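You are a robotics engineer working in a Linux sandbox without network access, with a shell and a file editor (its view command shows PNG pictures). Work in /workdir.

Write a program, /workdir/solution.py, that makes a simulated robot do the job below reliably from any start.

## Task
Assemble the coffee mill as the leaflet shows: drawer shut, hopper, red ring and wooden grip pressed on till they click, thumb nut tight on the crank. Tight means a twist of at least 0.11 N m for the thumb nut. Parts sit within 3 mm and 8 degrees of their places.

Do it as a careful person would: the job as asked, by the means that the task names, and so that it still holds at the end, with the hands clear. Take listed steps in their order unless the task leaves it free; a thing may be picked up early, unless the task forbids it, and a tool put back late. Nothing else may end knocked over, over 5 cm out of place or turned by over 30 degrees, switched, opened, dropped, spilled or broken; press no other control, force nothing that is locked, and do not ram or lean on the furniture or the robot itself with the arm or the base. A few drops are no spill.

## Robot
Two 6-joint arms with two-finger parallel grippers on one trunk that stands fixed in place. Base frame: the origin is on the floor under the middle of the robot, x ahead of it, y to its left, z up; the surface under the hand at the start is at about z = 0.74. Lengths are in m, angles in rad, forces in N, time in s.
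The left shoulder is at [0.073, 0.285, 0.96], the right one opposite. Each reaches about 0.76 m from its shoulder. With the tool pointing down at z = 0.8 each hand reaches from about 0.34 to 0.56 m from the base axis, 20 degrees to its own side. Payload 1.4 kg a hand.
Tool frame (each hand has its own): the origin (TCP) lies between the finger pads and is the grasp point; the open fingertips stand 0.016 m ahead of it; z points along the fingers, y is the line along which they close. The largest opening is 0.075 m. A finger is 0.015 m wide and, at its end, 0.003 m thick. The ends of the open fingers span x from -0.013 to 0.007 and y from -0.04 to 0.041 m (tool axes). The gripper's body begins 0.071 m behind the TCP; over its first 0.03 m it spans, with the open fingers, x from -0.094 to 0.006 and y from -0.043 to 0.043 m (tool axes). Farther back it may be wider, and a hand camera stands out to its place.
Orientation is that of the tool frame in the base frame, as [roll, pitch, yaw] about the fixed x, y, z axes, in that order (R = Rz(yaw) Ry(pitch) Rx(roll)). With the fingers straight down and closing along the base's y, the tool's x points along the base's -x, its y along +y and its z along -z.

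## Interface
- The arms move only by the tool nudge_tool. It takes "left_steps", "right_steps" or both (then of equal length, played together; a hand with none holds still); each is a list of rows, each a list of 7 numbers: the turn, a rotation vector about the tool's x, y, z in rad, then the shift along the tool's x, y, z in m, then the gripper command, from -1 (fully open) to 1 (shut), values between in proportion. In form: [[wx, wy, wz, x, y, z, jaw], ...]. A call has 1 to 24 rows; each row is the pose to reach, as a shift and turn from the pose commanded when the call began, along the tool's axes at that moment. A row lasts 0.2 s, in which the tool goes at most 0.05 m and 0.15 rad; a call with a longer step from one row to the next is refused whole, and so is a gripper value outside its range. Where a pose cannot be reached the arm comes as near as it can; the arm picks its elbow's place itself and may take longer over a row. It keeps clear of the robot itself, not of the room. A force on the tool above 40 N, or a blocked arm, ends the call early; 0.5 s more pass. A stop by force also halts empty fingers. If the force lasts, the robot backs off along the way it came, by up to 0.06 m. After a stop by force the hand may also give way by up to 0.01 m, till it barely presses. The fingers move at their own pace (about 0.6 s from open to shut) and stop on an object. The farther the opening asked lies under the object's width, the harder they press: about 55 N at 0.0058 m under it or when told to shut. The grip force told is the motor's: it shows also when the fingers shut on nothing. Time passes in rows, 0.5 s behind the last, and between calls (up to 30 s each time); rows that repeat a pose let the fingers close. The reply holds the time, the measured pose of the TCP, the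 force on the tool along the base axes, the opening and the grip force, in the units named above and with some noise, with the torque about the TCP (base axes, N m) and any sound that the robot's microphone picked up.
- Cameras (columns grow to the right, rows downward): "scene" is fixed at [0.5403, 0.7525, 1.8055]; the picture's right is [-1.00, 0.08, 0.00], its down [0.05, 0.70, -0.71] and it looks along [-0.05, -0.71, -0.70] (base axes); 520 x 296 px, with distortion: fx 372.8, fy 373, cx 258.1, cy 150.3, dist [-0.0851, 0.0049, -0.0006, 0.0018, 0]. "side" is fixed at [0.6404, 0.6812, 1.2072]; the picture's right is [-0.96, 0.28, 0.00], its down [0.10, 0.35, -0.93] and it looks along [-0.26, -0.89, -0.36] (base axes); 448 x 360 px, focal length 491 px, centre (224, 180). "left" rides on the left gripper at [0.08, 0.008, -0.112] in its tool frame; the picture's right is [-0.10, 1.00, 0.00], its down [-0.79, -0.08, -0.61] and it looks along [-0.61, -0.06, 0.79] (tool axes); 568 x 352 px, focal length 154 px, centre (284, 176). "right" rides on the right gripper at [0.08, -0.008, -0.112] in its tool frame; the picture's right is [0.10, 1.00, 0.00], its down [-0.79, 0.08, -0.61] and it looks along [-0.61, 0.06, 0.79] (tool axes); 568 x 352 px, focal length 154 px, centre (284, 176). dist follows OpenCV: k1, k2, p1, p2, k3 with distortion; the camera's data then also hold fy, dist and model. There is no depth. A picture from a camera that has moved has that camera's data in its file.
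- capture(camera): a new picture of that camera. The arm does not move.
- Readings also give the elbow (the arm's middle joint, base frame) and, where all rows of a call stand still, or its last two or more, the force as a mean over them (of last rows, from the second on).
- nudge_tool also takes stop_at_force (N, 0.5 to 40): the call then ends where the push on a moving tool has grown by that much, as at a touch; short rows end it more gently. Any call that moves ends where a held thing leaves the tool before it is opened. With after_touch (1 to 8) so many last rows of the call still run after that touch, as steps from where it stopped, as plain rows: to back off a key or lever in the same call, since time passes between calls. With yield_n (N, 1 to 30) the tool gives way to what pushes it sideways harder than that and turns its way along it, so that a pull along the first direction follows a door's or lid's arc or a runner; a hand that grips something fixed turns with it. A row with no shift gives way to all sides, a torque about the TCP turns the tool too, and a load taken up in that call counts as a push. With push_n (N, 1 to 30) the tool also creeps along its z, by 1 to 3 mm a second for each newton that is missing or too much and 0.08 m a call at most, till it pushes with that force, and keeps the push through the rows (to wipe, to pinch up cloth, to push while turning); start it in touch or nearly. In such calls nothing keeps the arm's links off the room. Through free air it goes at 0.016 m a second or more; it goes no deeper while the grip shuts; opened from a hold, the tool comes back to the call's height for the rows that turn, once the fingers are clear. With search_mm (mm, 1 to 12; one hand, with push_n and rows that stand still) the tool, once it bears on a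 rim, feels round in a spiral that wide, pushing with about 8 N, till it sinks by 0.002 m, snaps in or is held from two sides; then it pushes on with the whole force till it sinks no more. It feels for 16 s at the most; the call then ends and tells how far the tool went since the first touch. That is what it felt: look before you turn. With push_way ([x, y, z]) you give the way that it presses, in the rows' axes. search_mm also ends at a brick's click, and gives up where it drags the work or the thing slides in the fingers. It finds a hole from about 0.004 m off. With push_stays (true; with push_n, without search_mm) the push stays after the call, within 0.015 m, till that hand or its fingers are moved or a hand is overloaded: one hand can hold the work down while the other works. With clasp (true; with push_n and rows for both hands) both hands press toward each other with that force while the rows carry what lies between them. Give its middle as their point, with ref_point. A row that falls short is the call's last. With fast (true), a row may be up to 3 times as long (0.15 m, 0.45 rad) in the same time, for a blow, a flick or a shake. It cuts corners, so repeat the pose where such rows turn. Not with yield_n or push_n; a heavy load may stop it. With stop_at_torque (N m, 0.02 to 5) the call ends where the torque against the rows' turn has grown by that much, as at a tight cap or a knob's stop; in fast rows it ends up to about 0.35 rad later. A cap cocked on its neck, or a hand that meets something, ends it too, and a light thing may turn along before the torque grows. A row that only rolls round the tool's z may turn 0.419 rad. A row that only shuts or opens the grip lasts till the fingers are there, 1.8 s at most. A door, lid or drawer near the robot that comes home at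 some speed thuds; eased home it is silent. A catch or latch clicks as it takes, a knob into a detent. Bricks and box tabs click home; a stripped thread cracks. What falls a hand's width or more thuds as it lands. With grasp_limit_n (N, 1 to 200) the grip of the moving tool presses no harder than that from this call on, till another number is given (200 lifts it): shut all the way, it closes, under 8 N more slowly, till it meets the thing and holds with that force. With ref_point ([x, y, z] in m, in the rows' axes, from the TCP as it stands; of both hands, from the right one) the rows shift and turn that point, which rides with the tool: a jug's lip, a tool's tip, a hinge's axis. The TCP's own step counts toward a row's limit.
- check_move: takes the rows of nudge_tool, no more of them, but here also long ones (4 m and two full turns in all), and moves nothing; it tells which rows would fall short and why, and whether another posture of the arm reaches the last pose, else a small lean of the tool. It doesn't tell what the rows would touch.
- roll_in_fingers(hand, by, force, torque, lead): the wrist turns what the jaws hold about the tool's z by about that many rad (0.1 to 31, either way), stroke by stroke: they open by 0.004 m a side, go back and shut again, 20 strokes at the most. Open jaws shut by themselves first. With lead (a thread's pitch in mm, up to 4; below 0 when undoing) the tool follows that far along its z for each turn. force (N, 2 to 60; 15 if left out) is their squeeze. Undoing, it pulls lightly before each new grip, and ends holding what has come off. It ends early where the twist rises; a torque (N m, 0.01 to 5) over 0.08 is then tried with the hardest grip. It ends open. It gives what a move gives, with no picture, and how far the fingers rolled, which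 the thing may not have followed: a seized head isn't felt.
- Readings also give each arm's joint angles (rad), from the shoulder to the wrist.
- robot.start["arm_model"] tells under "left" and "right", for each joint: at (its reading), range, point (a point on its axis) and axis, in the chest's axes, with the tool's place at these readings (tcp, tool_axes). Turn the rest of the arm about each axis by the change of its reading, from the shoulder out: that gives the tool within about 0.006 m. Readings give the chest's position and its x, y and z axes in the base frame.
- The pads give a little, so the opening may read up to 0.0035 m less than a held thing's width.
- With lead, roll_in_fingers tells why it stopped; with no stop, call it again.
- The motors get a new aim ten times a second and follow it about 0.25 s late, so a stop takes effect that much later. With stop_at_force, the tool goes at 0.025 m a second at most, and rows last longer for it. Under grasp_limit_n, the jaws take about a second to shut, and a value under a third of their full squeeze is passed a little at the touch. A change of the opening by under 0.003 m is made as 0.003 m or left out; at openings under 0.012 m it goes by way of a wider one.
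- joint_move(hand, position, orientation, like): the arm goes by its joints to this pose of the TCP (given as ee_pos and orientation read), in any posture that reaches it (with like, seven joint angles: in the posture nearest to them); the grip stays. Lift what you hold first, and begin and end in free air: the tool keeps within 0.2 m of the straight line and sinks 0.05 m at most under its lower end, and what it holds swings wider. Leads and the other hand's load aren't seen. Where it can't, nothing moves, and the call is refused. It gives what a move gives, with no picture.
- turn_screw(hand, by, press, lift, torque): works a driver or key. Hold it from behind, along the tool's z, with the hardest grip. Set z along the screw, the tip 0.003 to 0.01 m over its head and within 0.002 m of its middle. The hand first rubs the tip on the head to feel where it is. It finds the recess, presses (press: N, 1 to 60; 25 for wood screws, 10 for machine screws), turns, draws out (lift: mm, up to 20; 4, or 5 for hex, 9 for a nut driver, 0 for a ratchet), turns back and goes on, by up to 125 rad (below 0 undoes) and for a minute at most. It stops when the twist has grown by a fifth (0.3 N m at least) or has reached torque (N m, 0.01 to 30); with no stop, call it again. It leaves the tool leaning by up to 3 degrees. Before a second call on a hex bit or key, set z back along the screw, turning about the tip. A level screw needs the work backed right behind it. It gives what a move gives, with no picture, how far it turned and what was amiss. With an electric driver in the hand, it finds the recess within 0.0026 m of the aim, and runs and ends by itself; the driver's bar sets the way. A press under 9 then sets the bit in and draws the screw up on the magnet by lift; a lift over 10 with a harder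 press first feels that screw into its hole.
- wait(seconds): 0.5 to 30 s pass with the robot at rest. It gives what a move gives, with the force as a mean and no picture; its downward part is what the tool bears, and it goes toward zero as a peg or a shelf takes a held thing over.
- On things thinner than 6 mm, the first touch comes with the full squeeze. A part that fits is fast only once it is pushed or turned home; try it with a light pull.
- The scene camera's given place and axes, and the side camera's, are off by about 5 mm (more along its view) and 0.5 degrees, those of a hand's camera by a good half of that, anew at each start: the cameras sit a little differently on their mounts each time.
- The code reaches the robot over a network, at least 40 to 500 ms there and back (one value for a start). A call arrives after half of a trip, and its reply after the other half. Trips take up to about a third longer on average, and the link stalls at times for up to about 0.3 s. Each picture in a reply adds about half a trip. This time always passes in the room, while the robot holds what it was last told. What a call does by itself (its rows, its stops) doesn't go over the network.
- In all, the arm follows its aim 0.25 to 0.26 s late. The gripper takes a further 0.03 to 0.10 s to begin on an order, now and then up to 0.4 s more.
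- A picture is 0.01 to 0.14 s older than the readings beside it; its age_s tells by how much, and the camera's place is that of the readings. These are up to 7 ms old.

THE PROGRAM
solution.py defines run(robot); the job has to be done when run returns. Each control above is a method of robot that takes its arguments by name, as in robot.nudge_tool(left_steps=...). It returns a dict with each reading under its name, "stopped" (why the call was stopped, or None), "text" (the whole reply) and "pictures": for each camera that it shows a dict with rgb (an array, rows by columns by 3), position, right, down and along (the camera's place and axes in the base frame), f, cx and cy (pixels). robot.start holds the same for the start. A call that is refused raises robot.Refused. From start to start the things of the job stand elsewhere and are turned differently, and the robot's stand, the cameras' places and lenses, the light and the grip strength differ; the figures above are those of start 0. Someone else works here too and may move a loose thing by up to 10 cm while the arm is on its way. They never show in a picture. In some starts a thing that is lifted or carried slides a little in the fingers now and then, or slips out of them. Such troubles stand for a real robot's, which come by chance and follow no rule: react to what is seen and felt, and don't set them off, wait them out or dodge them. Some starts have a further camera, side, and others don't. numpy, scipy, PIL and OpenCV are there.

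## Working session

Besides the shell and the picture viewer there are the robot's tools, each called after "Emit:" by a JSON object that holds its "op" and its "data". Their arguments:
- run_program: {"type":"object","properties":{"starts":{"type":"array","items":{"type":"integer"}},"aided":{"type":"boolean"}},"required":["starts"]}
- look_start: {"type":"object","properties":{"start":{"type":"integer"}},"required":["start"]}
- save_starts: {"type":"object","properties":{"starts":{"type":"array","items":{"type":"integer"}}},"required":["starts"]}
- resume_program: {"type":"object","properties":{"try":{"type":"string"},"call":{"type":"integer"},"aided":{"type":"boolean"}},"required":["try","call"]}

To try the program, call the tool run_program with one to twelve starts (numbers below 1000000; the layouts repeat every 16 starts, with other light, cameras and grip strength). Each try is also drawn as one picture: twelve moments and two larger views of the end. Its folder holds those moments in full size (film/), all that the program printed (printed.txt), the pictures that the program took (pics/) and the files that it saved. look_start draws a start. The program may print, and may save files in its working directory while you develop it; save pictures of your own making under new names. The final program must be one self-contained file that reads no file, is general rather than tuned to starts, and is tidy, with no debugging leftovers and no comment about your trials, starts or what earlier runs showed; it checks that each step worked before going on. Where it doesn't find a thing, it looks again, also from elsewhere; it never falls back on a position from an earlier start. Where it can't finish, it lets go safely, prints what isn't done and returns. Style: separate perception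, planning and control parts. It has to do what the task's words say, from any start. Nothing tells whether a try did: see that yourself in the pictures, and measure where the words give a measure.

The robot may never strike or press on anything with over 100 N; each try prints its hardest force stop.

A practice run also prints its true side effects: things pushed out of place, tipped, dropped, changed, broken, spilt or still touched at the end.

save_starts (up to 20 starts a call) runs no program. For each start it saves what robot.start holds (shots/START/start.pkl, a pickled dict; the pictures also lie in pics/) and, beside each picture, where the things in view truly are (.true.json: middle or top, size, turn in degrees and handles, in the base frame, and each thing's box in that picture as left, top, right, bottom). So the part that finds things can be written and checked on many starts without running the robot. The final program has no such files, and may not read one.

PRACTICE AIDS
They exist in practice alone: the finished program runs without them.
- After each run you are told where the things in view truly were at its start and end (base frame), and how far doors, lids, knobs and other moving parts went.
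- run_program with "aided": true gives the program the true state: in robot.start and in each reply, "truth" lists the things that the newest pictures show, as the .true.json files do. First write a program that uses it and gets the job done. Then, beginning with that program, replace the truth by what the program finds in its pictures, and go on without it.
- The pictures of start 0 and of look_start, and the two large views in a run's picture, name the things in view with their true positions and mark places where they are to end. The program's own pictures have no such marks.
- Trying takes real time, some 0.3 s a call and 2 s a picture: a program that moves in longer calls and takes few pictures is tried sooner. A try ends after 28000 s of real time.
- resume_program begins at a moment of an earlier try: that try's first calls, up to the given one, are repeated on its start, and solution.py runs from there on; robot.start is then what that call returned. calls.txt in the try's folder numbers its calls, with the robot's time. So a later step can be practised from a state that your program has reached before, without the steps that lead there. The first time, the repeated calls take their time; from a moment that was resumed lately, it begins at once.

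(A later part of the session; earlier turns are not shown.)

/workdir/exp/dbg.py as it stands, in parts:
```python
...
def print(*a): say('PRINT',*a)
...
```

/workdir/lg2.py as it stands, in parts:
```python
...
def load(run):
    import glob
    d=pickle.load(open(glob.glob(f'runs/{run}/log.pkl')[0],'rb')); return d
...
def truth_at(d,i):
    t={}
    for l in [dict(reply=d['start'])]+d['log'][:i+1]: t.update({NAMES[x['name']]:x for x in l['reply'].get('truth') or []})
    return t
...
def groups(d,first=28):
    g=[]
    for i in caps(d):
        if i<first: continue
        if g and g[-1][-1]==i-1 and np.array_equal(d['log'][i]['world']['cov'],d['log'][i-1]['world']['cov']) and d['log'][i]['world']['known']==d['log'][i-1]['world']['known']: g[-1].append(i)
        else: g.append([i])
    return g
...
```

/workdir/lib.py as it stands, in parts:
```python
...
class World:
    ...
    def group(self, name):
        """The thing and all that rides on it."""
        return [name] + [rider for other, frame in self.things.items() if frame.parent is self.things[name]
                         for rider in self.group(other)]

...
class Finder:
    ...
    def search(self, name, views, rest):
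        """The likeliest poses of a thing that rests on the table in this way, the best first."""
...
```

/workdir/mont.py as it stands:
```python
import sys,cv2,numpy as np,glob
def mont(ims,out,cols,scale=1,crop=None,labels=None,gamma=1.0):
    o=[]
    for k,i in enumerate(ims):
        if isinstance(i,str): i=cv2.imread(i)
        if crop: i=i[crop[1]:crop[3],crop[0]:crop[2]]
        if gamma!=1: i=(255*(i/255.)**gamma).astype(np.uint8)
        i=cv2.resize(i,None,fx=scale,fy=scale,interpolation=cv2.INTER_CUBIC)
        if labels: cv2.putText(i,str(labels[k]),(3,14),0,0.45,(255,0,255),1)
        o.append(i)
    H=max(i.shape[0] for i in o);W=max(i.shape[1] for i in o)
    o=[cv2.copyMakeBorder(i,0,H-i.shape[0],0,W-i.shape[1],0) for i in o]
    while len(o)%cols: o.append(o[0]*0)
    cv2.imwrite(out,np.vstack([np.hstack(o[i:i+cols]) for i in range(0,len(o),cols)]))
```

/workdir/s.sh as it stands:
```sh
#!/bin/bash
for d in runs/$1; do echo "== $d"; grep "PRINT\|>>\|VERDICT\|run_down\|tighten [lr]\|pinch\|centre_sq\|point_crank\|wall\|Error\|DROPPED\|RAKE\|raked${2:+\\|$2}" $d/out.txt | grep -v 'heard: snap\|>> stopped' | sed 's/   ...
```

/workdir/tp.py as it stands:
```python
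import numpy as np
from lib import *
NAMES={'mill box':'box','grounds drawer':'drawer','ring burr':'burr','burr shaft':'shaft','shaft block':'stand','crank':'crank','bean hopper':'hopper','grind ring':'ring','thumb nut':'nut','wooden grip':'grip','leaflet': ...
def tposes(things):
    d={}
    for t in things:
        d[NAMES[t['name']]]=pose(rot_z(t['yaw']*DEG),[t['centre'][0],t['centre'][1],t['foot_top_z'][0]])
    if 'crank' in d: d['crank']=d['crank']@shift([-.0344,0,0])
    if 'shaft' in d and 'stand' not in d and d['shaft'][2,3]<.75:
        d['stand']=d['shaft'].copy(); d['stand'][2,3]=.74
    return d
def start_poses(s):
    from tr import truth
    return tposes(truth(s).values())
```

Emit:
{"op": "run_program", "data": {"starts": [1,11,28,29,30,31,32,33,34,35,36,37], "aided": true}}

```text
start 1: the program ran to its end; ended at 1530 s after 565 calls; force stops 0; side effects: none; picture: runs/027_start1/film.png
truly, at the start (base frame, m): mill box middle [0.549, 0.094, 0.788], turned 108.0 degrees; grounds drawer middle [0.624, 0.373, 0.762], turned -154.0 degrees; ring burr middle [0.397, 0.391, 0.75], turned -4.0 degrees; burr shaft middle [0.503, 0.229, 0.807], turned -124.0 degrees; crank middle [0.545, -0.169, 0.752], turned -102.0 degrees; bean hopper middle [0.399, 0.238, 0.77], turned -175.0 degrees; grind ring middle [0.682, 0.218, 0.747], turned -58.0 degrees; thumb nut middle [0.497, -0.124, 0.749], turned 78.0 degrees; wooden grip middle [0.367, 0.121, 0.758], turned 4.0 degrees; shaft block middle [0.503, 0.229, 0.751], turned -124.0 degrees
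truly, at the end (base frame, m): mill box middle [0.305, -0.002, 0.788], turned 45.0 degrees; grounds drawer middle [0.32, -0.016, 0.772], turned 45.0 degrees; ring burr middle [0.305, -0.002, 0.834], turned -135.0 degrees; burr shaft middle [0.305, -0.001, 0.86], turned 28.0 degrees; crank middle [0.329, 0.023, 0.912], turned 45.0 degrees; bean hopper middle [0.305, -0.002, 0.855], turned 45.0 degrees; grind ring middle [0.305, -0.001, 0.893], turned 88.0 degrees; thumb nut middle [0.305, -0.001, 0.92], turned 8.0 degrees; wooden grip middle [0.354, 0.049, 0.927], turned -25.0 degrees; shaft block middle [0.501, 0.229, 0.751], turned -124.0 degrees

start 11: the program ran to its end; ended at 1258 s after 524 calls; force stops 0; side effects: none; picture: runs/027_start11/film.png
truly, at the start (base frame, m): mill box middle [0.611, -0.013, 0.788], turned -170.0 degrees; grounds drawer middle [0.356, -0.156, 0.762], turned -95.0 degrees; ring burr middle [0.412, -0.005, 0.75], turned -34.0 degrees; burr shaft middle [0.508, 0.209, 0.807], turned -106.0 degrees; crank middle [0.477, -0.037, 0.752], turned 90.0 degrees; bean hopper middle [0.538, -0.374, 0.77], turned 108.0 degrees; grind ring middle [0.719, -0.283, 0.747], turned 69.0 degrees; thumb nut middle [0.386, -0.245, 0.749], turned 68.0 degrees; wooden grip middle [0.507, -0.215, 0.758], turned -133.0 degrees; shaft block middle [0.508, 0.209, 0.751], turned -106.0 degrees
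truly, at the end (base frame, m): mill box middle [0.303, -0.004, 0.788], turned 164.0 degrees; grounds drawer middle [0.308, 0.016, 0.772], turned 164.0 degrees; ring burr middle [0.303, -0.005, 0.834], turned -15.0 degrees; crank middle [0.269, 0.005, 0.912], turned 165.0 degrees; bean hopper middle [0.303, -0.004, 0.855], turned 164.0 degrees; grind ring middle [0.302, -0.004, 0.893], turned -170.0 degrees; thumb nut middle [0.302, -0.004, 0.92], turned -46.0 degrees; wooden grip middle [0.234, 0.014, 0.927], turned -12.0 degrees; shaft block middle [0.507, 0.209, 0.751], turned -106.0 degrees

start 28: the program ran to its end; ended at 1346 s after 566 calls; force stops 0; side effects: none; picture: runs/027_start28/film.png
truly, at the start (base frame, m): mill box middle [0.53, -0.34, 0.788], turned -60.0 degrees; grounds drawer middle [0.63, 0.026, 0.762], turned 85.0 degrees; ring burr middle [0.509, 0.126, 0.75], turned -28.0 degrees; burr shaft middle [0.621, 0.165, 0.807], turned -88.0 degrees; crank middle [0.325, -0.099, 0.752], turned 2.0 degrees; bean hopper middle [0.491, -0.039, 0.77], turned 78.0 degrees; grind ring middle [0.459, -0.16, 0.747], turned 145.0 degrees; thumb nut middle [0.616, -0.162, 0.749], turned 66.0 degrees; wooden grip middle [0.713, -0.134, 0.758], turned -159.0 degrees
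truly, at the end (base frame, m): mill box middle [0.303, 0.025, 0.788], turned 105.0 degrees; grounds drawer middle [0.323, 0.03, 0.772], turned 105.0 degrees; ring burr middle [0.303, 0.024, 0.834], turned -76.0 degrees; burr shaft middle [0.302, 0.025, 0.86], turned -95.0 degrees; crank middle [0.294, 0.058, 0.912], turned 105.0 degrees; bean hopper middle [0.303, 0.025, 0.855], turned 105.0 degrees; grind ring middle [0.302, 0.025, 0.893], turned -127.0 degrees; thumb nut middle [0.303, 0.025, 0.919], turned 50.0 degrees; wooden grip middle [0.285, 0.093, 0.928], turned 36.0 degrees; shaft block middle [0.62, 0.166, 0.751], turned -88.0 degrees

start 29: the program ran to its end; ended at 1410 s after 592 calls; force stops 0; side effects: none; picture: runs/027_start29/film.png
truly, at the start (base frame, m): mill box middle [0.519, 0.11, 0.788], turned 169.0 degrees; grounds drawer middle [0.34, 0.264, 0.762], turned 46.0 degrees; ring burr middle [0.583, 0.235, 0.75], turned -73.0 degrees; burr shaft middle [0.637, 0.408, 0.807], turned -95.0 degrees; crank middle [0.377, 0.119, 0.752], turned -138.0 degrees; bean hopper middle [0.668, 0.123, 0.77], turned 104.0 degrees; grind ring middle [0.643, -0.056, 0.747], turned -44.0 degrees; thumb nut middle [0.507, -0.069, 0.749], turned -52.0 degrees; wooden grip middle [0.361, 0.035, 0.758], turned -39.0 degrees; shaft block middle [0.637, 0.408, 0.751], turned -95.0 degrees
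truly, at the end (base frame, m): mill box middle [0.306, -0.056, 0.788], turned 60.0 degrees; grounds drawer middle [0.324, -0.065, 0.772], turned 60.0 degrees; ring burr middle [0.306, -0.056, 0.834], turned -119.0 degrees; burr shaft middle [0.306, -0.055, 0.86], turned 135.0 degrees; crank middle [0.324, -0.025, 0.911], turned 60.0 degrees; bean hopper middle [0.306, -0.056, 0.855], turned 60.0 degrees; grind ring middle [0.306, -0.055, 0.893], turned -95.0 degrees; thumb nut middle [0.307, -0.055, 0.919], turned 8.0 degrees; wooden grip middle [0.341, 0.006, 0.927], turned -128.0 degrees; shaft block middle [0.635, 0.407, 0.751], turned -95.0 degrees

start 30: the program ran to its end; ended at 1307 s after 562 calls; force stops 0; side effects: none; picture: runs/027_start30/film.png
truly, at the start (base frame, m): mill box middle [0.596, -0.013, 0.788], turned -180.0 degrees; grounds drawer middle [0.491, 0.134, 0.762], turned 5.0 degrees; ring burr middle [0.401, 0.303, 0.75], turned 146.0 degrees; burr shaft middle [0.62, 0.284, 0.807], turned -125.0 degrees; crank middle [0.475, -0.27, 0.752], turned -152.0 degrees; bean hopper middle [0.601, -0.246, 0.77], turned -24.0 degrees; grind ring middle [0.371, 0.029, 0.747], turned -140.0 degrees; thumb nut middle [0.362, -0.15, 0.749], turned 11.0 degrees; wooden grip middle [0.45, 0.035, 0.758], turned -107.0 degrees; shaft block middle [0.62, 0.284, 0.751], turned -125.0 degrees
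truly, at the end (base frame, m): mill box middle [0.295, -0.051, 0.788], turned 75.0 degrees; grounds drawer middle [0.315, -0.056, 0.772], turned 75.0 degrees; ring burr middle [0.296, -0.052, 0.834], turned 75.0 degrees; burr shaft middle [0.295, -0.051, 0.86], turned -36.0 degrees; crank middle [0.305, -0.018, 0.912], turned 74.0 degrees; bean hopper middle [0.295, -0.051, 0.855], turned 75.0 degrees; grind ring middle [0.295, -0.051, 0.893], turned -51.0 degrees; thumb nut middle [0.295, -0.051, 0.919], turned -68.0 degrees; wooden grip middle [0.315, 0.017, 0.928], turned -123.0 degrees; shaft block middle [0.617, 0.284, 0.751], turned -125.0 degrees

start 31: the program ran to its end; ended at 1287 s after 539 calls; force stops 0; side effects: none; picture: runs/027_start31/film.png
truly, at the start (base frame, m): mill box middle [0.603, -0.235, 0.788], turned -147.0 degrees; grounds drawer middle [0.463, -0.074, 0.762], turned -53.0 degrees; ring burr middle [0.688, -0.012, 0.75], turned -86.0 degrees; burr shaft middle [0.745, -0.158, 0.807], turned -166.0 degrees; crank middle [0.447, -0.521, 0.752], turned 153.0 degrees; bean hopper middle [0.431, -0.291, 0.77], turned -158.0 degrees; grind ring middle [0.351, -0.154, 0.747], turned -19.0 degrees; thumb nut middle [0.388, -0.393, 0.749], turned -16.0 degrees; wooden grip middle [0.563, -0.357, 0.758], turned 13.0 degrees
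truly, at the end (base frame, m): mill box middle [0.302, -0.022, 0.788], turned 164.0 degrees; grounds drawer middle [0.307, -0.002, 0.772], turned 164.0 degrees; ring burr middle [0.302, -0.021, 0.834], turned -16.0 degrees; burr shaft middle [0.301, -0.022, 0.86], turned 149.0 degrees; crank middle [0.267, -0.013, 0.912], turned 165.0 degrees; bean hopper middle [0.302, -0.022, 0.855], turned 164.0 degrees; grind ring middle [0.301, -0.022, 0.893], turned -55.0 degrees; thumb nut middle [0.301, -0.022, 0.92], turned 47.0 degrees; wooden grip middle [0.233, -0.004, 0.927], turned 164.0 degrees

start 32: the program ran to its end; ended at 1385 s after 566 calls; force stops 0; side effects: none; picture: runs/027_start32/film.png
truly, at the start (base frame, m): mill box middle [0.487, -0.109, 0.788], turned -149.0 degrees; grounds drawer middle [0.597, -0.206, 0.762], turned -35.0 degrees; ring burr middle [0.668, 0.031, 0.75], turned -127.0 degrees; burr shaft middle [0.693, -0.119, 0.807], turned -164.0 degrees; crank middle [0.291, -0.205, 0.752], turned 149.0 degrees; bean hopper middle [0.396, -0.322, 0.77], turned -96.0 degrees; grind ring middle [0.39, -0.604, 0.747], turned -175.0 degrees; thumb nut middle [0.427, -0.441, 0.749], turned 17.0 degrees; wooden grip middle [0.38, -0.536, 0.758], turned -66.0 degrees; leaflet middle [0.648, -0.492, 0.873], turned -128.0 degrees
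truly, at the end (base frame, m): mill box middle [0.305, -0.021, 0.788], turned 165.0 degrees; grounds drawer middle [0.31, -0.002, 0.772], turned 165.0 degrees; ring burr middle [0.306, -0.021, 0.834], turned 164.0 degrees; burr shaft middle [0.304, -0.022, 0.86], turned 152.0 degrees; crank middle [0.271, -0.013, 0.912], turned 166.0 degrees; bean hopper middle [0.305, -0.021, 0.855], turned 165.0 degrees; grind ring middle [0.304, -0.021, 0.893], turned -157.0 degrees; thumb nut middle [0.304, -0.021, 0.919], turned -142.0 degrees; wooden grip middle [0.237, -0.004, 0.928], turned 114.0 degrees; leaflet middle [0.648, -0.492, 0.873], turned -128.0 degrees

start 33: the program ran to its end; ended at 1385 s after 621 calls; force stops 0; side effects: none; picture: runs/027_start33/film.png
truly, at the start (base frame, m): mill box middle [0.549, 0.094, 0.788], turned 108.0 degrees; grounds drawer middle [0.624, 0.373, 0.762], turned -154.0 degrees; ring burr middle [0.397, 0.391, 0.75], turned -4.0 degrees; burr shaft middle [0.503, 0.229, 0.807], turned -124.0 degrees; crank middle [0.545, -0.169, 0.752], turned -102.0 degrees; bean hopper middle [0.399, 0.238, 0.77], turned -175.0 degrees; grind ring middle [0.682, 0.218, 0.747], turned -58.0 degrees; thumb nut middle [0.497, -0.124, 0.749], turned 78.0 degrees; wooden grip middle [0.367, 0.121, 0.758], turned 4.0 degrees; shaft block middle [0.503, 0.229, 0.751], turned -124.0 degrees
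truly, at the end (base frame, m): mill box middle [0.303, 0.002, 0.788], turned 45.0 degrees; grounds drawer middle [0.318, -0.012, 0.772], turned 45.0 degrees; ring burr middle [0.304, 0.002, 0.834], turned -133.0 degrees; burr shaft middle [0.304, 0.002, 0.86], turned 24.0 degrees; crank middle [0.328, 0.027, 0.912], turned 45.0 degrees; bean hopper middle [0.303, 0.002, 0.855], turned 45.0 degrees; grind ring middle [0.304, 0.002, 0.893], turned 72.0 degrees; thumb nut middle [0.304, 0.002, 0.919], turned 104.0 degrees; wooden grip middle [0.353, 0.052, 0.928], turned -25.0 degrees; shaft block middle [0.5, 0.228, 0.751], turned -124.0 degrees

start 34: the program ran to its end; ended at 1333 s after 559 calls; force stops 0; side effects: none; picture: runs/027_start34/film.png
truly, at the start (base frame, m): mill box middle [0.567, -0.013, 0.788], turned -73.0 degrees; grounds drawer middle [0.462, 0.35, 0.762], turned 167.0 degrees; ring burr middle [0.41, 0.167, 0.75], turned -133.0 degrees; burr shaft middle [0.625, 0.359, 0.807], turned -61.0 degrees; crank middle [0.491, 0.127, 0.752], turned 116.0 degrees; bean hopper middle [0.526, -0.308, 0.77], turned 74.0 degrees; grind ring middle [0.516, 0.232, 0.747], turned -57.0 degrees; thumb nut middle [0.4, 0.024, 0.749], turned 174.0 degrees; wooden grip middle [0.348, 0.086, 0.758], turned -23.0 degrees; shaft block middle [0.625, 0.359, 0.751], turned -61.0 degrees
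truly, at the end (base frame, m): mill box middle [0.297, -0.025, 0.788], turned 15.0 degrees; grounds drawer middle [0.302, -0.045, 0.772], turned 15.0 degrees; ring burr middle [0.297, -0.026, 0.834], turned -166.0 degrees; burr shaft middle [0.297, -0.025, 0.86], turned 78.0 degrees; crank middle [0.33, -0.016, 0.912], turned 15.0 degrees; bean hopper middle [0.297, -0.025, 0.855], turned 14.0 degrees; grind ring middle [0.297, -0.025, 0.893], turned 113.0 degrees; thumb nut middle [0.297, -0.025, 0.919], turned -49.0 degrees; wooden grip middle [0.365, -0.006, 0.928], turned -157.0 degrees; shaft block middle [0.62, 0.358, 0.751], turned -61.0 degrees

start 35: the program ran to its end; ended at 1329 s after 607 calls; force stops 0; side effects: none; picture: runs/027_start35/film.png
truly, at the start (base frame, m): mill box middle [0.625, 0.231, 0.788], turned 75.0 degrees; grounds drawer middle [0.351, 0.198, 0.762], turned -172.0 degrees; ring burr middle [0.456, 0.451, 0.75], turned 19.0 degrees; burr shaft middle [0.583, 0.477, 0.807], turned -115.0 degrees; crank middle [0.377, 0.06, 0.752], turned 30.0 degrees; bean hopper middle [0.759, -0.063, 0.77], turned 65.0 degrees; grind ring middle [0.525, 0.369, 0.747], turned -7.0 degrees; thumb nut middle [0.537, -0.051, 0.749], turned -166.0 degrees; wooden grip middle [0.513, -0.191, 0.758], turned -34.0 degrees; shaft block middle [0.583, 0.477, 0.751], turned -115.0 degrees
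truly, at the end (base frame, m): mill box middle [0.296, -0.052, 0.788], turned 30.0 degrees; grounds drawer middle [0.307, -0.069, 0.772], turned 30.0 degrees; ring burr middle [0.297, -0.051, 0.834], turned -150.0 degrees; burr shaft middle [0.296, -0.051, 0.86], turned -79.0 degrees; crank middle [0.326, -0.034, 0.912], turned 30.0 degrees; bean hopper middle [0.296, -0.052, 0.855], turned -150.0 degrees; grind ring middle [0.296, -0.051, 0.893], turned 16.0 degrees; thumb nut middle [0.296, -0.051, 0.919], turned -154.0 degrees; wooden grip middle [0.357, -0.016, 0.928], turned -38.0 degrees; shaft block middle [0.582, 0.476, 0.751], turned -114.0 degrees

start 36: the program ran to its end; ended at 1390 s after 535 calls; force stops 0; side effects: none; picture: runs/027_start36/film.png
truly, at the start (base frame, m): mill box middle [0.53, -0.003, 0.788], turned -88.0 degrees; grounds drawer middle [0.447, 0.186, 0.762], turned 98.0 degrees; ring burr middle [0.46, 0.307, 0.75], turned -115.0 degrees; burr shaft middle [0.614, 0.134, 0.807], turned -106.0 degrees; crank middle [0.44, -0.232, 0.752], turned 106.0 degrees; bean hopper middle [0.577, -0.263, 0.77], turned 98.0 degrees; grind ring middle [0.354, -0.082, 0.747], turned 65.0 degrees; thumb nut middle [0.745, -0.33, 0.749], turned -114.0 degrees; wooden grip middle [0.417, 0.023, 0.758], turned 68.0 degrees; shaft block middle [0.614, 0.134, 0.751], turned -106.0 degrees
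truly, at the end (base frame, m): mill box middle [0.308, 0.025, 0.788], turned 149.0 degrees; grounds drawer middle [0.319, 0.042, 0.772], turned 149.0 degrees; ring burr middle [0.308, 0.025, 0.834], turned 149.0 degrees; burr shaft middle [0.307, 0.025, 0.86], turned 133.0 degrees; crank middle [0.277, 0.042, 0.912], turned 150.0 degrees; bean hopper middle [0.308, 0.025, 0.855], turned 149.0 degrees; grind ring middle [0.307, 0.025, 0.893], turned 63.0 degrees; thumb nut middle [0.307, 0.025, 0.92], turned -64.0 degrees; wooden grip middle [0.246, 0.06, 0.927], turned 143.0 degrees; shaft block middle [0.611, 0.135, 0.751], turned -106.0 degrees

start 37: the program ran to its end; ended at 1871 s after 728 calls; force stops 0; side effects: none; picture: runs/027_start37/film.png
truly, at the start (base frame, m): mill box middle [0.532, 0.043, 0.788], turned -91.0 degrees; grounds drawer middle [0.517, 0.198, 0.762], turned -86.0 degrees; ring burr middle [0.33, -0.008, 0.75], turned 116.0 degrees; burr shaft middle [0.527, 0.306, 0.807], turned -102.0 degrees; crank middle [0.523, -0.221, 0.752], turned 78.0 degrees; bean hopper middle [0.628, -0.089, 0.77], turned 97.0 degrees; grind ring middle [0.642, 0.105, 0.747], turned 147.0 degrees; thumb nut middle [0.38, -0.208, 0.749], turned -2.0 degrees; wooden grip middle [0.415, -0.097, 0.758], turned 103.0 degrees; shaft block middle [0.527, 0.306, 0.751], turned -102.0 degrees
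truly, at the end (base frame, m): mill box middle [0.3, 0.003, 0.788], turned 164.0 degrees; grounds drawer middle [0.306, 0.022, 0.772], turned 164.0 degrees; ring burr middle [0.3, 0.002, 0.834], turned 164.0 degrees; burr shaft middle [0.3, 0.002, 0.86], turned -34.0 degrees; crank middle [0.266, 0.012, 0.912], turned 165.0 degrees; bean hopper middle [0.3, 0.003, 0.855], turned 164.0 degrees; grind ring middle [0.299, 0.003, 0.893], turned -138.0 degrees; thumb nut middle [0.299, 0.003, 0.919], turned -18.0 degrees; wooden grip middle [0.231, 0.021, 0.927], turned -136.0 degrees; shaft block middle [0.525, 0.306, 0.751], turned -102.0 degrees
```

```bash
cd /workdir; cp -r src src_027; W=150 ./s.sh '027*' | grep -v "run_down\|pinch\|point_crank\|is assembled"
```

```text
== runs/027_start1
494 tighten right w 3.4 nutz 170 c 80 s-c -18 n-s -20 tilt 1 
565 VERDICT dr 1,-21,10/0/0 bu 0,0,84/0/0 sh 1,1,58/-17/1 ho 0,0,84/0/0 ri 1,1,146/0/1 cr 35,1,159/0/1 nu 1,1,170/0/1 gr 71,1,169/0/1
565 wall 1800 cpu 99
== runs/027_start11
432 tighten right w 3.5 nutz 170 c 78 s-c -18 n-s -14 tilt 1 
524 VERDICT dr 1,-21,10/0/0 bu -0,1,84/1/0 sh 1,0,58/-16/1 ho 0,0,84/0/0 ri 1,0,146/0/1 cr 35,1,159/1/1 nu 1,0,170/0/1 gr 71,2,169/0/1
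524 wall 1626 cpu 98
== runs/027_start28
455 tighten left w 4.4 nutz 169 c -57 s-c -22 n-s 145 tilt 1 
566 VERDICT dr -0,-21,10/0/0 bu -1,0,84/-1/0 sh 0,1,58/-20/0 ho 0,0,84/0/0 ri 0,1,146/0/0 cr 34,0,159/0/0 nu 0,0,170/0/0 gr 70,-0,170/0/0
566 wall 1772 cpu 111
== runs/027_start29
 33 !! stand the box ready: the box isn't where it was
495 tighten right w 4.0 nutz 170 c 82 s-c -16 n-s -129 tilt 0 
592 VERDICT dr 1,-20,10/0/0 bu 0,0,84/1/0 sh 1,1,58/-15/1 ho 0,0,84/0/0 ri 1,1,146/0/1 cr 36,-0,159/0/1 nu 1,-0,170/0/1 gr 71,1,169/0/1
592 wall 1879 cpu 119
== runs/027_start30
489 tighten right w 3.2 nutz 170 c 73 s-c -23 n-s -32 tilt 0 
562 VERDICT dr 0,-21,10/0/0 bu -1,-1,84/0/0 sh 0,0,58/-21/0 ho 0,0,84/0/0 ri 0,0,146/0/0 cr 34,-1,160/-1/0 nu 0,0,170/0/0 gr 71,-2,170/0/0
562 wall 1711 cpu 82
== runs/027_start31
442 tighten right w 3.6 nutz 170 c 79 s-c -18 n-s -101 tilt 1 
539 VERDICT dr 1,-21,10/0/0 bu 0,-1,84/0/0 sh 1,0,58/-15/1 ho 0,0,84/0/0 ri 1,0,146/0/1 cr 36,1,159/1/1 nu 1,0,170/0/1 gr 71,2,169/0/1
539 wall 1568 cpu 89
== runs/027_start32
122 !! fit the burr: the burr isn't as it was
472 tighten right w 4.9 nutz 170 c 81 s-c -14 n-s 67 tilt 0 
566 VERDICT dr 0,-20,10/0/0 bu -1,-0,84/-1/0 sh 1,1,58/-13/0 ho 0,0,84/0/0 ri 1,0,146/0/0 cr 35,1,160/1/0 nu 1,0,170/0/0 gr 70,1,170/0/0
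566 wall 1827 cpu 104
== runs/027_start33
531 tighten right w 3.9 nutz 170 c 83 s-c -23 n-s 80 tilt 0 
621 VERDICT dr 1,-21,10/0/0 bu 1,-1,84/2/0 sh 1,-1,58/-21/1 ho 0,0,84/0/0 ri 1,-1,146/0/1 cr 35,-0,159/0/1 nu 1,-1,170/0/1 gr 71,0,169/0/1
621 wall 1910 cpu 101
== runs/027_start34
102 !! shut the drawer: the drawer sticks
468 tighten right w 4.1 nutz 170 c 83 s-c -28 n-s -127 tilt 0 
559 VERDICT dr -0,-21,10/0/0 bu -0,-1,84/-1/0 sh 0,0,58/-27/0 ho 0,0,84/-1/0 ri 0,0,146/0/0 cr 34,0,159/0/0 nu 0,0,170/0/0 gr 71,1,170/0/0
559 wall 1791 cpu 98
== runs/027_start35
419 >> heard: thud / stopped in row 5 (right hand): the held thing left the tool
419 !! tighten the nut: stopped in row 5 (right hand): the held thing left the tool
533 tighten right w 3.1 nutz 170 c 73 s-c -19 n-s -76 tilt 1 
607 VERDICT dr 1,-20,10/0/0 bu 1,0,84/0/0 sh 1,1,58/-19/0 ho 0,0,84/0/0 ri 1,1,146/0/0 cr 35,1,159/0/0 nu 1,1,170/0/0 gr 71,1,170/0/0
607 wall 1634 cpu 136
== runs/027_start36
389 !! tighten the nut: the nut doesn't go over the shaft's end
455 tighten right w 4.0 nutz 170 c 84 s-c -18 n-s 163 tilt 1 
535 VERDICT dr -1,-20,10/0/0 bu 0,0,84/0/0 sh 1,1,58/-16/1 ho 0,0,84/0/0 ri 1,1,146/0/1 cr 35,1,159/1/1 nu 1,1,170/0/1 gr 71,2,169/0/1
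535 wall 1709 cpu 103
== runs/027_start37
135 !! fit the burr: the burr is turned in the fingers
254 !! fit the hopper: the hopper isn't as it was
424 !! tighten the nut: stopped in row 5 (right hand): the held thing left the tool
604 tighten right w 3.8 nutz 170 c 83 s-c -20 n-s 16 tilt 0 
658 !! put the grip on: the grip doesn't go home
728 VERDICT dr -1,-20,10/0/0 bu -0,1,84/0/0 sh -0,1,58/-18/1 ho 0,0,84/0/0 ri 1,0,146/0/1 cr 35,1,159/1/1 nu 1,0,170/0/1 gr 71,2,169/0/1
728 wall 2300 cpu 219
```

```bash
cd /workdir && cat > t22.py <<'E'
import sys,re,glob
for r in sys.argv[1:]:
  for f in sorted(glob.glob('runs/'+r+'/out.txt')):
    rows=[];cut=0
    for l in open(f):
        m=re.search(r'twist (\S+) Mz (\S+) nutz (\S+) c (\S+) s-c (\S+) n-s (\S+) tilt (\S+)',l)
        if m: rows.append([float(x) for x in m.groups()])
        if ' run_down' in l: cut=len(rows)
    if not rows: continue
    tot=[0]
    for a,b in zip(rows,rows[1:]): tot.append(tot[-1]+((a[5]-b[5]+20)%360-20))
    def s(i): return '%d:%d/%d/%d'%(tot[i]-tot[-1],rows[i][1]*100,rows[i][0]*100,rows[i][4])
    idx=list(range(cut,len(rows))); idx=idx[:-6][::max(1,len(idx)//5)]+idx[-6:]
    print(f[5:-8],' '.join(s(i) for i in range(max(cut-5,0),cut)),'|',' '.join(map(s,idx)))
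E
echo "angle:Mz/give/s-c"; python3 t22.py '026*' '027*'
```

```text
angle:Mz/give/s-c
026_start14 -840:3/4/-5 -632:2/6/-7 -427:4/6/-9 -247:15/8/-12 -157:12/9/-13 | -152:20/9/-12 -120:17/12/-13 -86:20/13/-13 -53:30/15/-13 -23:36/18/-13 -19:35/19/-14 -13:35/19/-13 -7:40/20/-13 -4:34/20/-13 0:42/21/-14
026_start15 -667:8/1/-1 -464:7/1/-1 -257:11/2/-1 -68:8/3/-1 0:18/3/-2 | 0:14/4/-2 0:20/5/-4 1:24/7/-7 1:27/7/-11 0:26/9/-15 0:28/10/-17 0:36/13/-19
026_start3 -340:9/2/-2 -143:9/3/-3 1:11/6/-3 0:10/9/-3 1:13/10/-3 | 1:23/13/-5 1:22/15/-9 1:24/16/-14 0:31/18/-18 0:36/21/-19
026_start8 -847:5/-3/-5 -641:4/-3/-8 -435:2/-3/-11 -241:12/-2/-13 -40:20/3/-13 | -39:22/3/-15 -27:18/5/-14 -17:20/6/-15 -6:21/7/-15 -1:20/7/-15 -1:28/8/-16 0:33/12/-17 0:34/15/-18 0:35/17/-20 0:40/19/-22
027_start1 -814:5/0/-2 -605:5/0/-2 -396:9/0/-2 -195:12/0/-3 0:15/1/-2 | 0:15/4/-4 0:25/6/-8 -1:33/7/-14 0:31/9/-16 0:41/13/-18
027_start11 -607:8/2/-1 -401:10/2/-2 -194:11/3/-2 0:8/4/-2 0:15/6/-3 | 0:25/7/-5 0:21/8/-10 0:23/10/-14 0:28/12/-17 0:37/14/-18
027_start28 -861:10/0/-3 -656:3/0/-8 -450:1/0/-11 -245:11/0/-13 -52:22/5/-14 | -51:22/4/-16 -35:25/5/-15 -17:19/6/-15 -1:27/8/-15 0:27/9/-16 0:32/9/-16 0:35/12/-18 0:36/14/-20 0:44/16/-22
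027_start29 -791:3/-2/-6 -586:5/-2/-9 -380:7/-2/-12 -188:19/2/-13 -181:15/4/-13 | -179:16/4/-13 -140:21/7/-13 -101:28/8/-14 -61:20/12/-14 -22:21/12/-15 -10:23/12/-15 -4:20/12/-15 0:28/13/-16 0:20/13/-16 0:31/11/-16 0:38/18/-17
027_start30 -1022:6/2/-1 -816:7/2/-2 -609:6/2/-2 -400:12/3/-3 -205:13/4/-2 | -199:6/4/-2 -135:9/6/-3 -70:8/7/-3 -6:6/8/-4 0:44/22/-32 -1:15/15/-1 0:20/15/-6 0:17/15/-12 0:28/16/-16 0:28/19/-21 0:36/22/-24
027_start31 -666:9/2/-1 -459:8/2/-1 -250:13/3/-1 -46:9/3/-1 0:11/4/-2 | 1:18/6/-4 0:21/7/-9 0:25/8/-15 0:32/12/-18
027_start32 -703:3/0/-7 -498:5/0/-10 -292:2/0/-13 -207:11/1/-12 -164:15/3/-12 | -161:18/3/-12 -117:17/7/-13 -71:27/10/-13 -29:37/17/-14 -3:26/22/-14 -3:14/10/-14 -4:27/10/-14 -3:25/11/-14 -3:28/14/-14 -3:28/16/-14 0:35/19/-14
027_start33 -455:7/-2/-10 -266:7/1/-12 -185:9/2/-12 -176:11/3/-12 -174:16/3/-13 | -171:14/3/-13 -127:24/6/-13 -85:25/8/-14 -47:30/13/-14 -10:33/21/-14 -4:25/11/-14 -4:32/13/-15 0:33/14/-14 0:35/19/-16 0:35/20/-19 0:43/22/-23
027_start34 -810:5/-1/-6 -605:3/-1/-9 -400:6/-1/-12 -218:17/0/-13 -186:18/2/-13 | -183:17/3/-13 -132:24/7/-13 -93:28/9/-13 -52:34/14/-14 -6:11/7/-15 0:24/10/-17 0:32/12/-18 0:33/14/-21 0:35/16/-22 0:37/19/-25 0:42/20/-28
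027_start35 -677:7/1/0 -470:8/1/-1 -262:15/2/-1 -57:2/3/-1 -1:23/8/-2 | 0:25/11/-3 -1:21/12/-4 -1:26/13/-7 -1:26/14/-11 0:30/14/-16 0:36/17/-18 0:37/19/-19
027_start36 -410:7/0/-3 -202:10/0/-3 0:10/1/-3 0:15/3/-5 0:19/5/-6 | 1:23/5/-9 1:23/7/-14 0:27/9/-16 0:37/12/-18
027_start37 -835:4/-2/-6 -629:7/-2/-9 -423:3/-2/-11 -218:14/0/-13 -185:19/2/-13 | -182:12/3/-13 -139:20/5/-13 -99:24/7/-14 -60:31/11/-14 -18:23/14/-14 -2:20/6/-15 0:27/8/-15 0:28/10/-16 1:30/12/-17 1:34/13/-18 0:37/18/-20
```

```bash
cd /workdir && cat > t23.py <<'E'
import sys,re,glob
for r in sys.argv[1:]:
  for f in sorted(glob.glob('runs/'+r+'/out.txt')):
    rows=[];cut=0;pre=''
    for l in open(f):
        m=re.search(r'twist (\S+) Mz (\S+) nutz (\S+) c (\S+) s-c (\S+) n-s (\S+) tilt (\S+)',l)
        if m: rows.append([float(x) for x in m.groups()])
        if ' run_down' in l: cut=len(rows)
        if 'SEATED crank' in l: pre=re.search(r'tilt \S+ foot \d+',l).group(0)
    if not rows: continue
    tot=[0]
    for a,b in zip(rows,rows[1:]): tot.append(tot[-1]+((a[5]-b[5]+20)%360-20))
    print(f[5:-8],pre,'total',tot[-1],'z',[int(r[2])-169 for r in rows[:cut]],'tilt',[int(r[6]) for r in rows[:cut]],'s-c',[int(r[4]) for r in rows[:cut]])
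E
python3 t23.py '026*' '027*' | sed 's/, / /g'; python3 - <<'E'
from lg2 import *
for r in ('027_start1','027_start33'):
    d=load(r); t=truth_at(d,len(d['log'])-1)
    for n in ('shaft','ring','crank','nut','hopper'): print(r,t[n])
E
```

```text
026_start14 tilt 9/9 foot 148 total 2384.0 z [6 5 5 5 4 4 3 3 2 2 1 1 1] tilt [9 10 9 9 9 9 9 8 6 4 2 1 1] s-c [0 -1 -2 -2 -2 -2 -3 -3 -5 -7 -9 -12 -13]
026_start15 tilt 10/10 foot 147 total 2122.0 z [6 5 5 4 4 3 3 2 2 1 1 1] tilt [10 10 10 10 10 10 9 7 6 4 2 1] s-c [0 0 -1 -1 -2 -2 -1 -1 -1 -1 -1 -2]
026_start3 tilt 10/10 foot 147 total 2121.0 z [6 5 5 4 4 4 3 3 2 2 1 1 1 1] tilt [10 10 11 11 10 10 9 8 7 5 3 1 1 1] s-c [-1 -1 -1 -1 -1 0 0 -1 -3 -2 -3 -3 -3 -3]
026_start8 tilt 10/10 foot 147 total 2377.0 z [6 5 5 5 4 4 3 3 2 2 1 1 0] tilt [9 9 9 9 9 9 9 7 5 3 1 0 1] s-c [0 -1 -2 -2 -2 -2 -2 -3 -5 -8 -11 -13 -13]
027_start1 tilt 9/9 foot 148 total 1961.0 z [5 5 5 4 4 3 3 2 2 1 1] tilt [9 9 9 9 9 9 8 7 5 3 1] s-c [0 -2 -1 -1 -2 -1 -2 -2 -2 -3 -2]
027_start11 tilt 10/10 foot 148 total 2108.0 z [6 5 5 5 4 4 3 3 2 2 1 1 1] tilt [9 10 10 10 11 11 10 8 7 5 3 1 1] s-c [0 -1 -1 -1 -2 -1 -1 -1 -1 -2 -2 -2 -3]
027_start28 tilt 10/10 foot 147 total 2313.0 z [5 5 5 4 4 3 3 2 2 1 1 0] tilt [9 9 10 10 10 9 8 7 3 2 0 1] s-c [0 -2 -2 -2 -1 -2 -2 -3 -8 -11 -13 -14]
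027_start29 tilt 10/10 foot 147 total 2241.0 z [5 5 4 4 3 3 3 2 2 1 1 1] tilt [9 9 9 9 9 9 7 5 3 1 1 1] s-c [-1 -2 -2 -2 -2 -2 -4 -6 -9 -12 -13 -13]
027_start30 tilt 9/9 foot 148 total 2059.0 z [5 5 5 4 4 3 3 2 2 1] tilt [10 10 10 10 10 9 8 7 5 3] s-c [-1 -1 -1 -1 -1 -1 -2 -2 -3 -2]
027_start31 tilt 10/10 foot 148 total 2121.0 z [6 5 5 4 4 3 3 2 2 1 1 1] tilt [10 10 10 10 10 10 9 7 5 3 2 1] s-c [-1 0 -1 -1 -1 -1 -1 -1 -1 -1 -1 -2]
027_start32 tilt 10/10 foot 147 total 2359.0 z [6 5 5 4 4 3 3 2 2 1 1 1 1] tilt [10 9 9 9 9 9 8 6 4 2 0 1 1] s-c [-1 -3 -2 -2 -2 -2 -2 -5 -7 -10 -13 -12 -12]
027_start33 tilt 10/10 foot 147 total 2316.0 z [5 5 5 4 4 3 3 2 2 1 1 1 1 1] tilt [10 9 9 9 9 9 8 6 4 2 1 1 1 1] s-c [-1 -2 -2 -2 -2 -2 -2 -6 -8 -10 -12 -12 -12 -13]
027_start34 tilt 10/10 foot 147 total 2259.0 z [5 5 4 4 4 3 3 2 2 1 1 1] tilt [9 9 9 9 9 9 7 5 3 1 1 1] s-c [-2 -2 -2 -2 -2 -2 -4 -6 -9 -12 -13 -13]
027_start35 tilt 9/10 foot 147 total 2077.0 z [5 5 5 4 4 3 3 2 2 1 1 1] tilt [10 10 10 10 10 10 8 7 6 4 2 1] s-c [-1 -1 0 -1 0 0 0 0 -1 -1 -1 -2]
027_start36 tilt 10/10 foot 148 total 2073.0 z [6 5 5 4 4 3 3 2 2 1 1 1 1] tilt [10 10 9 10 10 10 8 7 5 3 1 1 1] s-c [-1 -1 -2 -1 -2 -1 -2 -2 -3 -3 -3 -5 -6]
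027_start37 tilt 10/10 foot 147 total 2407.0 z [6 5 5 4 4 4 3 3 2 2 1 1 1] tilt [10 9 9 9 9 9 9 8 5 3 2 1 0] s-c [0 -2 -2 -2 -2 -2 -2 -3 -6 -9 -11 -13 -13]
027_start1 {'name': 'burr shaft', 'centre': [0.305, -0.001, 0.86], 'size': [0.025, 0.025, 0.124], 'yaw': 28.0, 'tilt': 1, 'foot_top_z': [0.798, 0.922]}
027_start1 {'name': 'grind ring', 'centre': [0.305, -0.001, 0.893], 'size': [0.028, 0.028, 0.014], 'yaw': 88.0, 'tilt': 1, 'foot_top_z': [0.886, 0.9]}
027_start1 {'name': 'crank', 'centre': [0.329, 0.023, 0.912], 'size': [0.088, 0.019, 0.024], 'yaw': 45.0, 'tilt': 1, 'foot_top_z': [0.899, 0.924]}
027_start1 {'name': 'thumb nut', 'centre': [0.305, -0.001, 0.92], 'size': [0.023, 0.023, 0.019], 'yaw': 8.0, 'tilt': 1, 'foot_top_z': [0.91, 0.929]}
027_start1 {'name': 'bean hopper', 'centre': [0.305, -0.002, 0.855], 'size': [0.09, 0.089, 0.061], 'yaw': 45.0, 'tilt': 0, 'foot_top_z': [0.824, 0.885]}
027_start33 {'name': 'burr shaft', 'centre': [0.304, 0.002, 0.86], 'size': [0.025, 0.025, 0.124], 'yaw': 24.0, 'tilt': 1, 'foot_top_z': [0.798, 0.922]}
027_start33 {'name': 'grind ring', 'centre': [0.304, 0.002, 0.893], 'size': [0.028, 0.028, 0.014], 'yaw': 72.0, 'tilt': 1, 'foot_top_z': [0.886, 0.9]}
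027_start33 {'name': 'crank', 'centre': [0.328, 0.027, 0.912], 'size': [0.088, 0.019, 0.024], 'yaw': 45.0, 'tilt': 1, 'foot_top_z': [0.899, 0.924]}
027_start33 {'name': 'thumb nut', 'centre': [0.304, 0.002, 0.919], 'size': [0.023, 0.023, 0.019], 'yaw': 104.0, 'tilt': 1, 'foot_top_z': [0.91, 0.929]}
027_start33 {'name': 'bean hopper', 'centre': [0.303, 0.002, 0.855], 'size': [0.09, 0.089, 0.061], 'yaw': 45.0, 'tilt': 0, 'foot_top_z': [0.824, 0.885]}
```

```bash
cd /workdir
python3 t23.py '021*' '022*' '018*' '017*'| sed 's/, / /g'; for r in runs/021_* runs/022_start9 runs/022_start12; do echo $r; grep -h " run_down\| tighten [lr]\|centre_sq\|point_crank" $r/out.txt | sed 's/box.*//; s/  */ /g' ; done
```

```text
021_start0 tilt 10/10 foot 147 total 1967.0 z [5 4 4 3 3 2 2 1 1 1 1 1 0 0 0 0 1 1 1 1 1 1 1 1 1 1 1 1 1 1 1 1 1 1 1 1 0 0] tilt [9 9 9 8 8 6 4 2 0 1 0 0 0 0 1 1 0 0 1 0 0 1 0 0 0 0 0 0 0 0 0 1 0 0 0 0 1 1] s-c [-2 -2 -2 -2 -3 -5 -7 -10 -13 -13 -13 -15 -15 -15 -16 -15 -13 -13 -13 -14 -14 -13 -14 -13 -13 -13 -13 -13 -13 -13 -13 -13 -13 -13 -13 -13 -16 -17]
021_start10 tilt 10/10 foot 147 total 1822.0 z [4 4 3 3 3 2 2 1 1 0] tilt [9 9 9 8 7 5 3 1 1 1] s-c [-3 -1 -3 -2 -4 -7 -9 -12 -13 -14]
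021_start2 tilt 10/10 foot 147 total 1816.0 z [4 4 4 3 3 2 2 1 1 1 1 1 1 1 1 1 1 1 1 1 1 1 1 1 1 1 1 1 1 1 1 1 1 1 1 1 1 1 1 1 1 0 0 0 0 0 1 0] tilt [9 9 9 9 7 5 3 1 0 0 0 1 1 1 1 1 1 1 1 1 0 0 0 0 0 0 0 0 0 0 0 0 0 0 0 0 0 0 0 0 0 1 1 1 1 1 1 1] s-c [-2 -2 -2 -3 -4 -6 -8 -11 -14 -13 -13 -13 -13 -14 -13 -14 -13 -14 -14 -14 -12 -12 -12 -13 -12 -13 -12 -12 -12 -12 -12 -12 -12 -12 -13 -13 -13 -13 -12 -12 -13 -13 -13 -13 -13 -14 -14 -14]
021_start4 tilt 10/10 foot 147 total 1939.0 z [5 4 4 3 3 2 2 1 1 1] tilt [9 9 9 9 8 6 4 2 0 0] s-c [-2 -2 -2 -3 -3 -5 -7 -10 -13 -13]
021_start6 tilt 10/10 foot 147 total 2058.0 z [5 4 4 4 3 3 2 2 1 1 1 1 0 0 0 0 0 1 0 0 0 0 0 0 0 0 0 0 0 0 0 0 0 0] tilt [9 9 9 9 9 7 6 3 1 0 1 0 1 1 1 1 1 1 1 1 1 1 1 1 1 1 1 1 1 1 1 1 1 1] s-c [-3 -2 -2 -2 -3 -4 -5 -8 -11 -13 -13 -16 -15 -15 -15 -15 -15 -16 -15 -15 -13 -13 -12 -13 -13 -13 -13 -13 -13 -13 -13 -13 -13 -13]
021_start7 tilt 10/10 foot 147 total 2086.0 z [5 4 4 4 3 3 2 2 1 1 1 1] tilt [9 9 9 9 9 7 5 3 1 0 1 0] s-c [-2 -2 -2 -3 -2 -3 -5 -8 -11 -13 -13 -13]
022_start12 tilt 10/10 foot 147 total 2208.0 z [5 5 4 4 3 3 3 3 3 3 3 3 3 3 3 3 3 3 3 3 3 3 3 3 3 3 3 3 3 3 3 3 3 3 3 3 3 3 3 3 3 3 3 3 3 3 3 3 3 3 3 3 3 3 3 3 3 3 3 3 3 3 3 3 3 3 3 3 3 3 3 3 3 3 3 2 2 2 1 1 1] tilt [9 9 9 10 10 10 10 10 10 10 10 10 10 10 10 10 10 10 10 10 10 10 9 9 9 9 9 9 9 9 9 9 9 9 9 9 9 9 9 8 8 8 8 8 8 8 8 8 8 8 8 8 8 8 8 8 8 8 8 8 8 7 8 8 7 7 7 7 7 7 7 7 7 7 7 7 5 2 1 1 0] s-c [-2 -3 -2 -1 -1 0 0 -1 -1 -2 -2 -2 -2 -2 -2 -2 -2 -2 -2 -2 -1 -1 -1 -1 -1 -1 -1 -1 -1 -2 -2 -2 -1 -1 -2 -1 -1 -1 -1 -1 -1 0 0 0 0 0 0 0 0 0 0 0 0 0 0 -1 -1 -1 -1 -2 -1 -2 -2 -2 -2 -3 -3 -3 -4 -3 -4 -4 -5 -5 -3 -3 -5 -8 -11 -12 -13]
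022_start9 tilt 11/10 foot 147 total 2270.0 z [6 5 5 4 4 3 3 2 2 1 1 1 1] tilt [9 9 9 9 9 9 8 6 4 2 0 0 1] s-c [-1 -2 -2 -2 -2 -2 -2 -4 -6 -10 -13 -12 -13]
runs/021_start0
568 run_down right w 4.0 nutz 170 c 86 s-c -17 n-s 43 tilt 0 
575 tighten right w 4.0 nutz 170 c 79 s-c -20 n-s 43 tilt 0 
645 centre_square right w 46.9 nutz 169 c 80 s-c -20 n-s 43 tilt 1 
678 point_crank right w 74.6 nutz 170 c 162 s-c -20 n-s 43 tilt 1 
runs/021_start10
372 run_down right w 3.0 nutz 170 c 56 s-c -15 n-s -127 tilt 0 
399 tighten right w 3.0 nutz 170 c 55 s-c -23 n-s 132 tilt 0 
474 centre_square right w 46.9 nutz 169 c 57 s-c -19 n-s 132 tilt 0 
509 point_crank right w 74.9 nutz 170 c 165 s-c -18 n-s 132 tilt 0 
runs/021_start2
629 run_down right w 3.8 nutz 170 c 84 s-c -14 n-s -53 tilt 1 
644 tighten right w 3.8 nutz 170 c 82 s-c -15 n-s -97 tilt 0 
746 centre_square right w 46.6 nutz 169 c 83 s-c -12 n-s -101 tilt 0 
771 point_crank right w 74.6 nutz 170 c 15 s-c -15 n-s -97 tilt 1 
runs/021_start4
448 run_down right w 4.8 nutz 170 c 55 s-c -12 n-s 172 tilt 0 
506 tighten right w 4.8 nutz 170 c 53 s-c -16 n-s -83 tilt 0 
611 centre_square right w 47.0 nutz 169 c 56 s-c -14 n-s -83 tilt 0 
646 point_crank right w 75.1 nutz 170 c 148 s-c -15 n-s -81 tilt 1 
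runs/021_start6
481 run_down left w 4.0 nutz 169 c -43 s-c -13 n-s 81 tilt 1 
521 tighten left w 4.0 nutz 169 c -48 s-c -38 n-s 65 tilt 1 
598 centre_square left w 47.0 nutz 169 c -50 s-c -21 n-s 65 tilt 1 
628 point_crank left w 75.0 nutz 170 c 61 s-c -22 n-s 66 tilt 1 
runs/021_start7
521 run_down right w 4.3 nutz 170 c 82 s-c -13 n-s 155 tilt 0 
575 tighten right w 4.3 nutz 170 c 80 s-c -25 n-s -33 tilt 0 
654 centre_square right w 47.0 nutz 169 c 82 s-c -18 n-s -33 tilt 0 
694 point_crank right w 74.9 nutz 170 c 135 s-c -18 n-s -33 tilt 0 
runs/022_start9
613 run_down left w 4.4 nutz 170 c -72 s-c -12 n-s 29 tilt 0 
691 tighten left w 4.4 nutz 170 c -58 s-c -13 n-s -38 tilt 0 
758 centre_square left w 47.2 nutz 170 c -57 s-c -11 n-s -21 tilt 0 
784 point_crank left w 75.2 nutz 170 c 121 s-c -12 n-s -21 tilt 0 
runs/022_start12
430 run_down left w 5.0 nutz 172 c -56 s-c 0 n-s 99 tilt 10 
542 run_down left w 4.6 nutz 170 c -55 s-c -14 n-s -113 tilt 1 
564 tighten left w 4.6 nutz 170 c -56 s-c -21 n-s 162 tilt 0 
644 centre_square left w 46.7 nutz 169 c -54 s-c -13 n-s 175 tilt 0 
674 point_crank left w 74.7 nutz 170 c 105 s-c -15 n-s 178 tilt 1 
```

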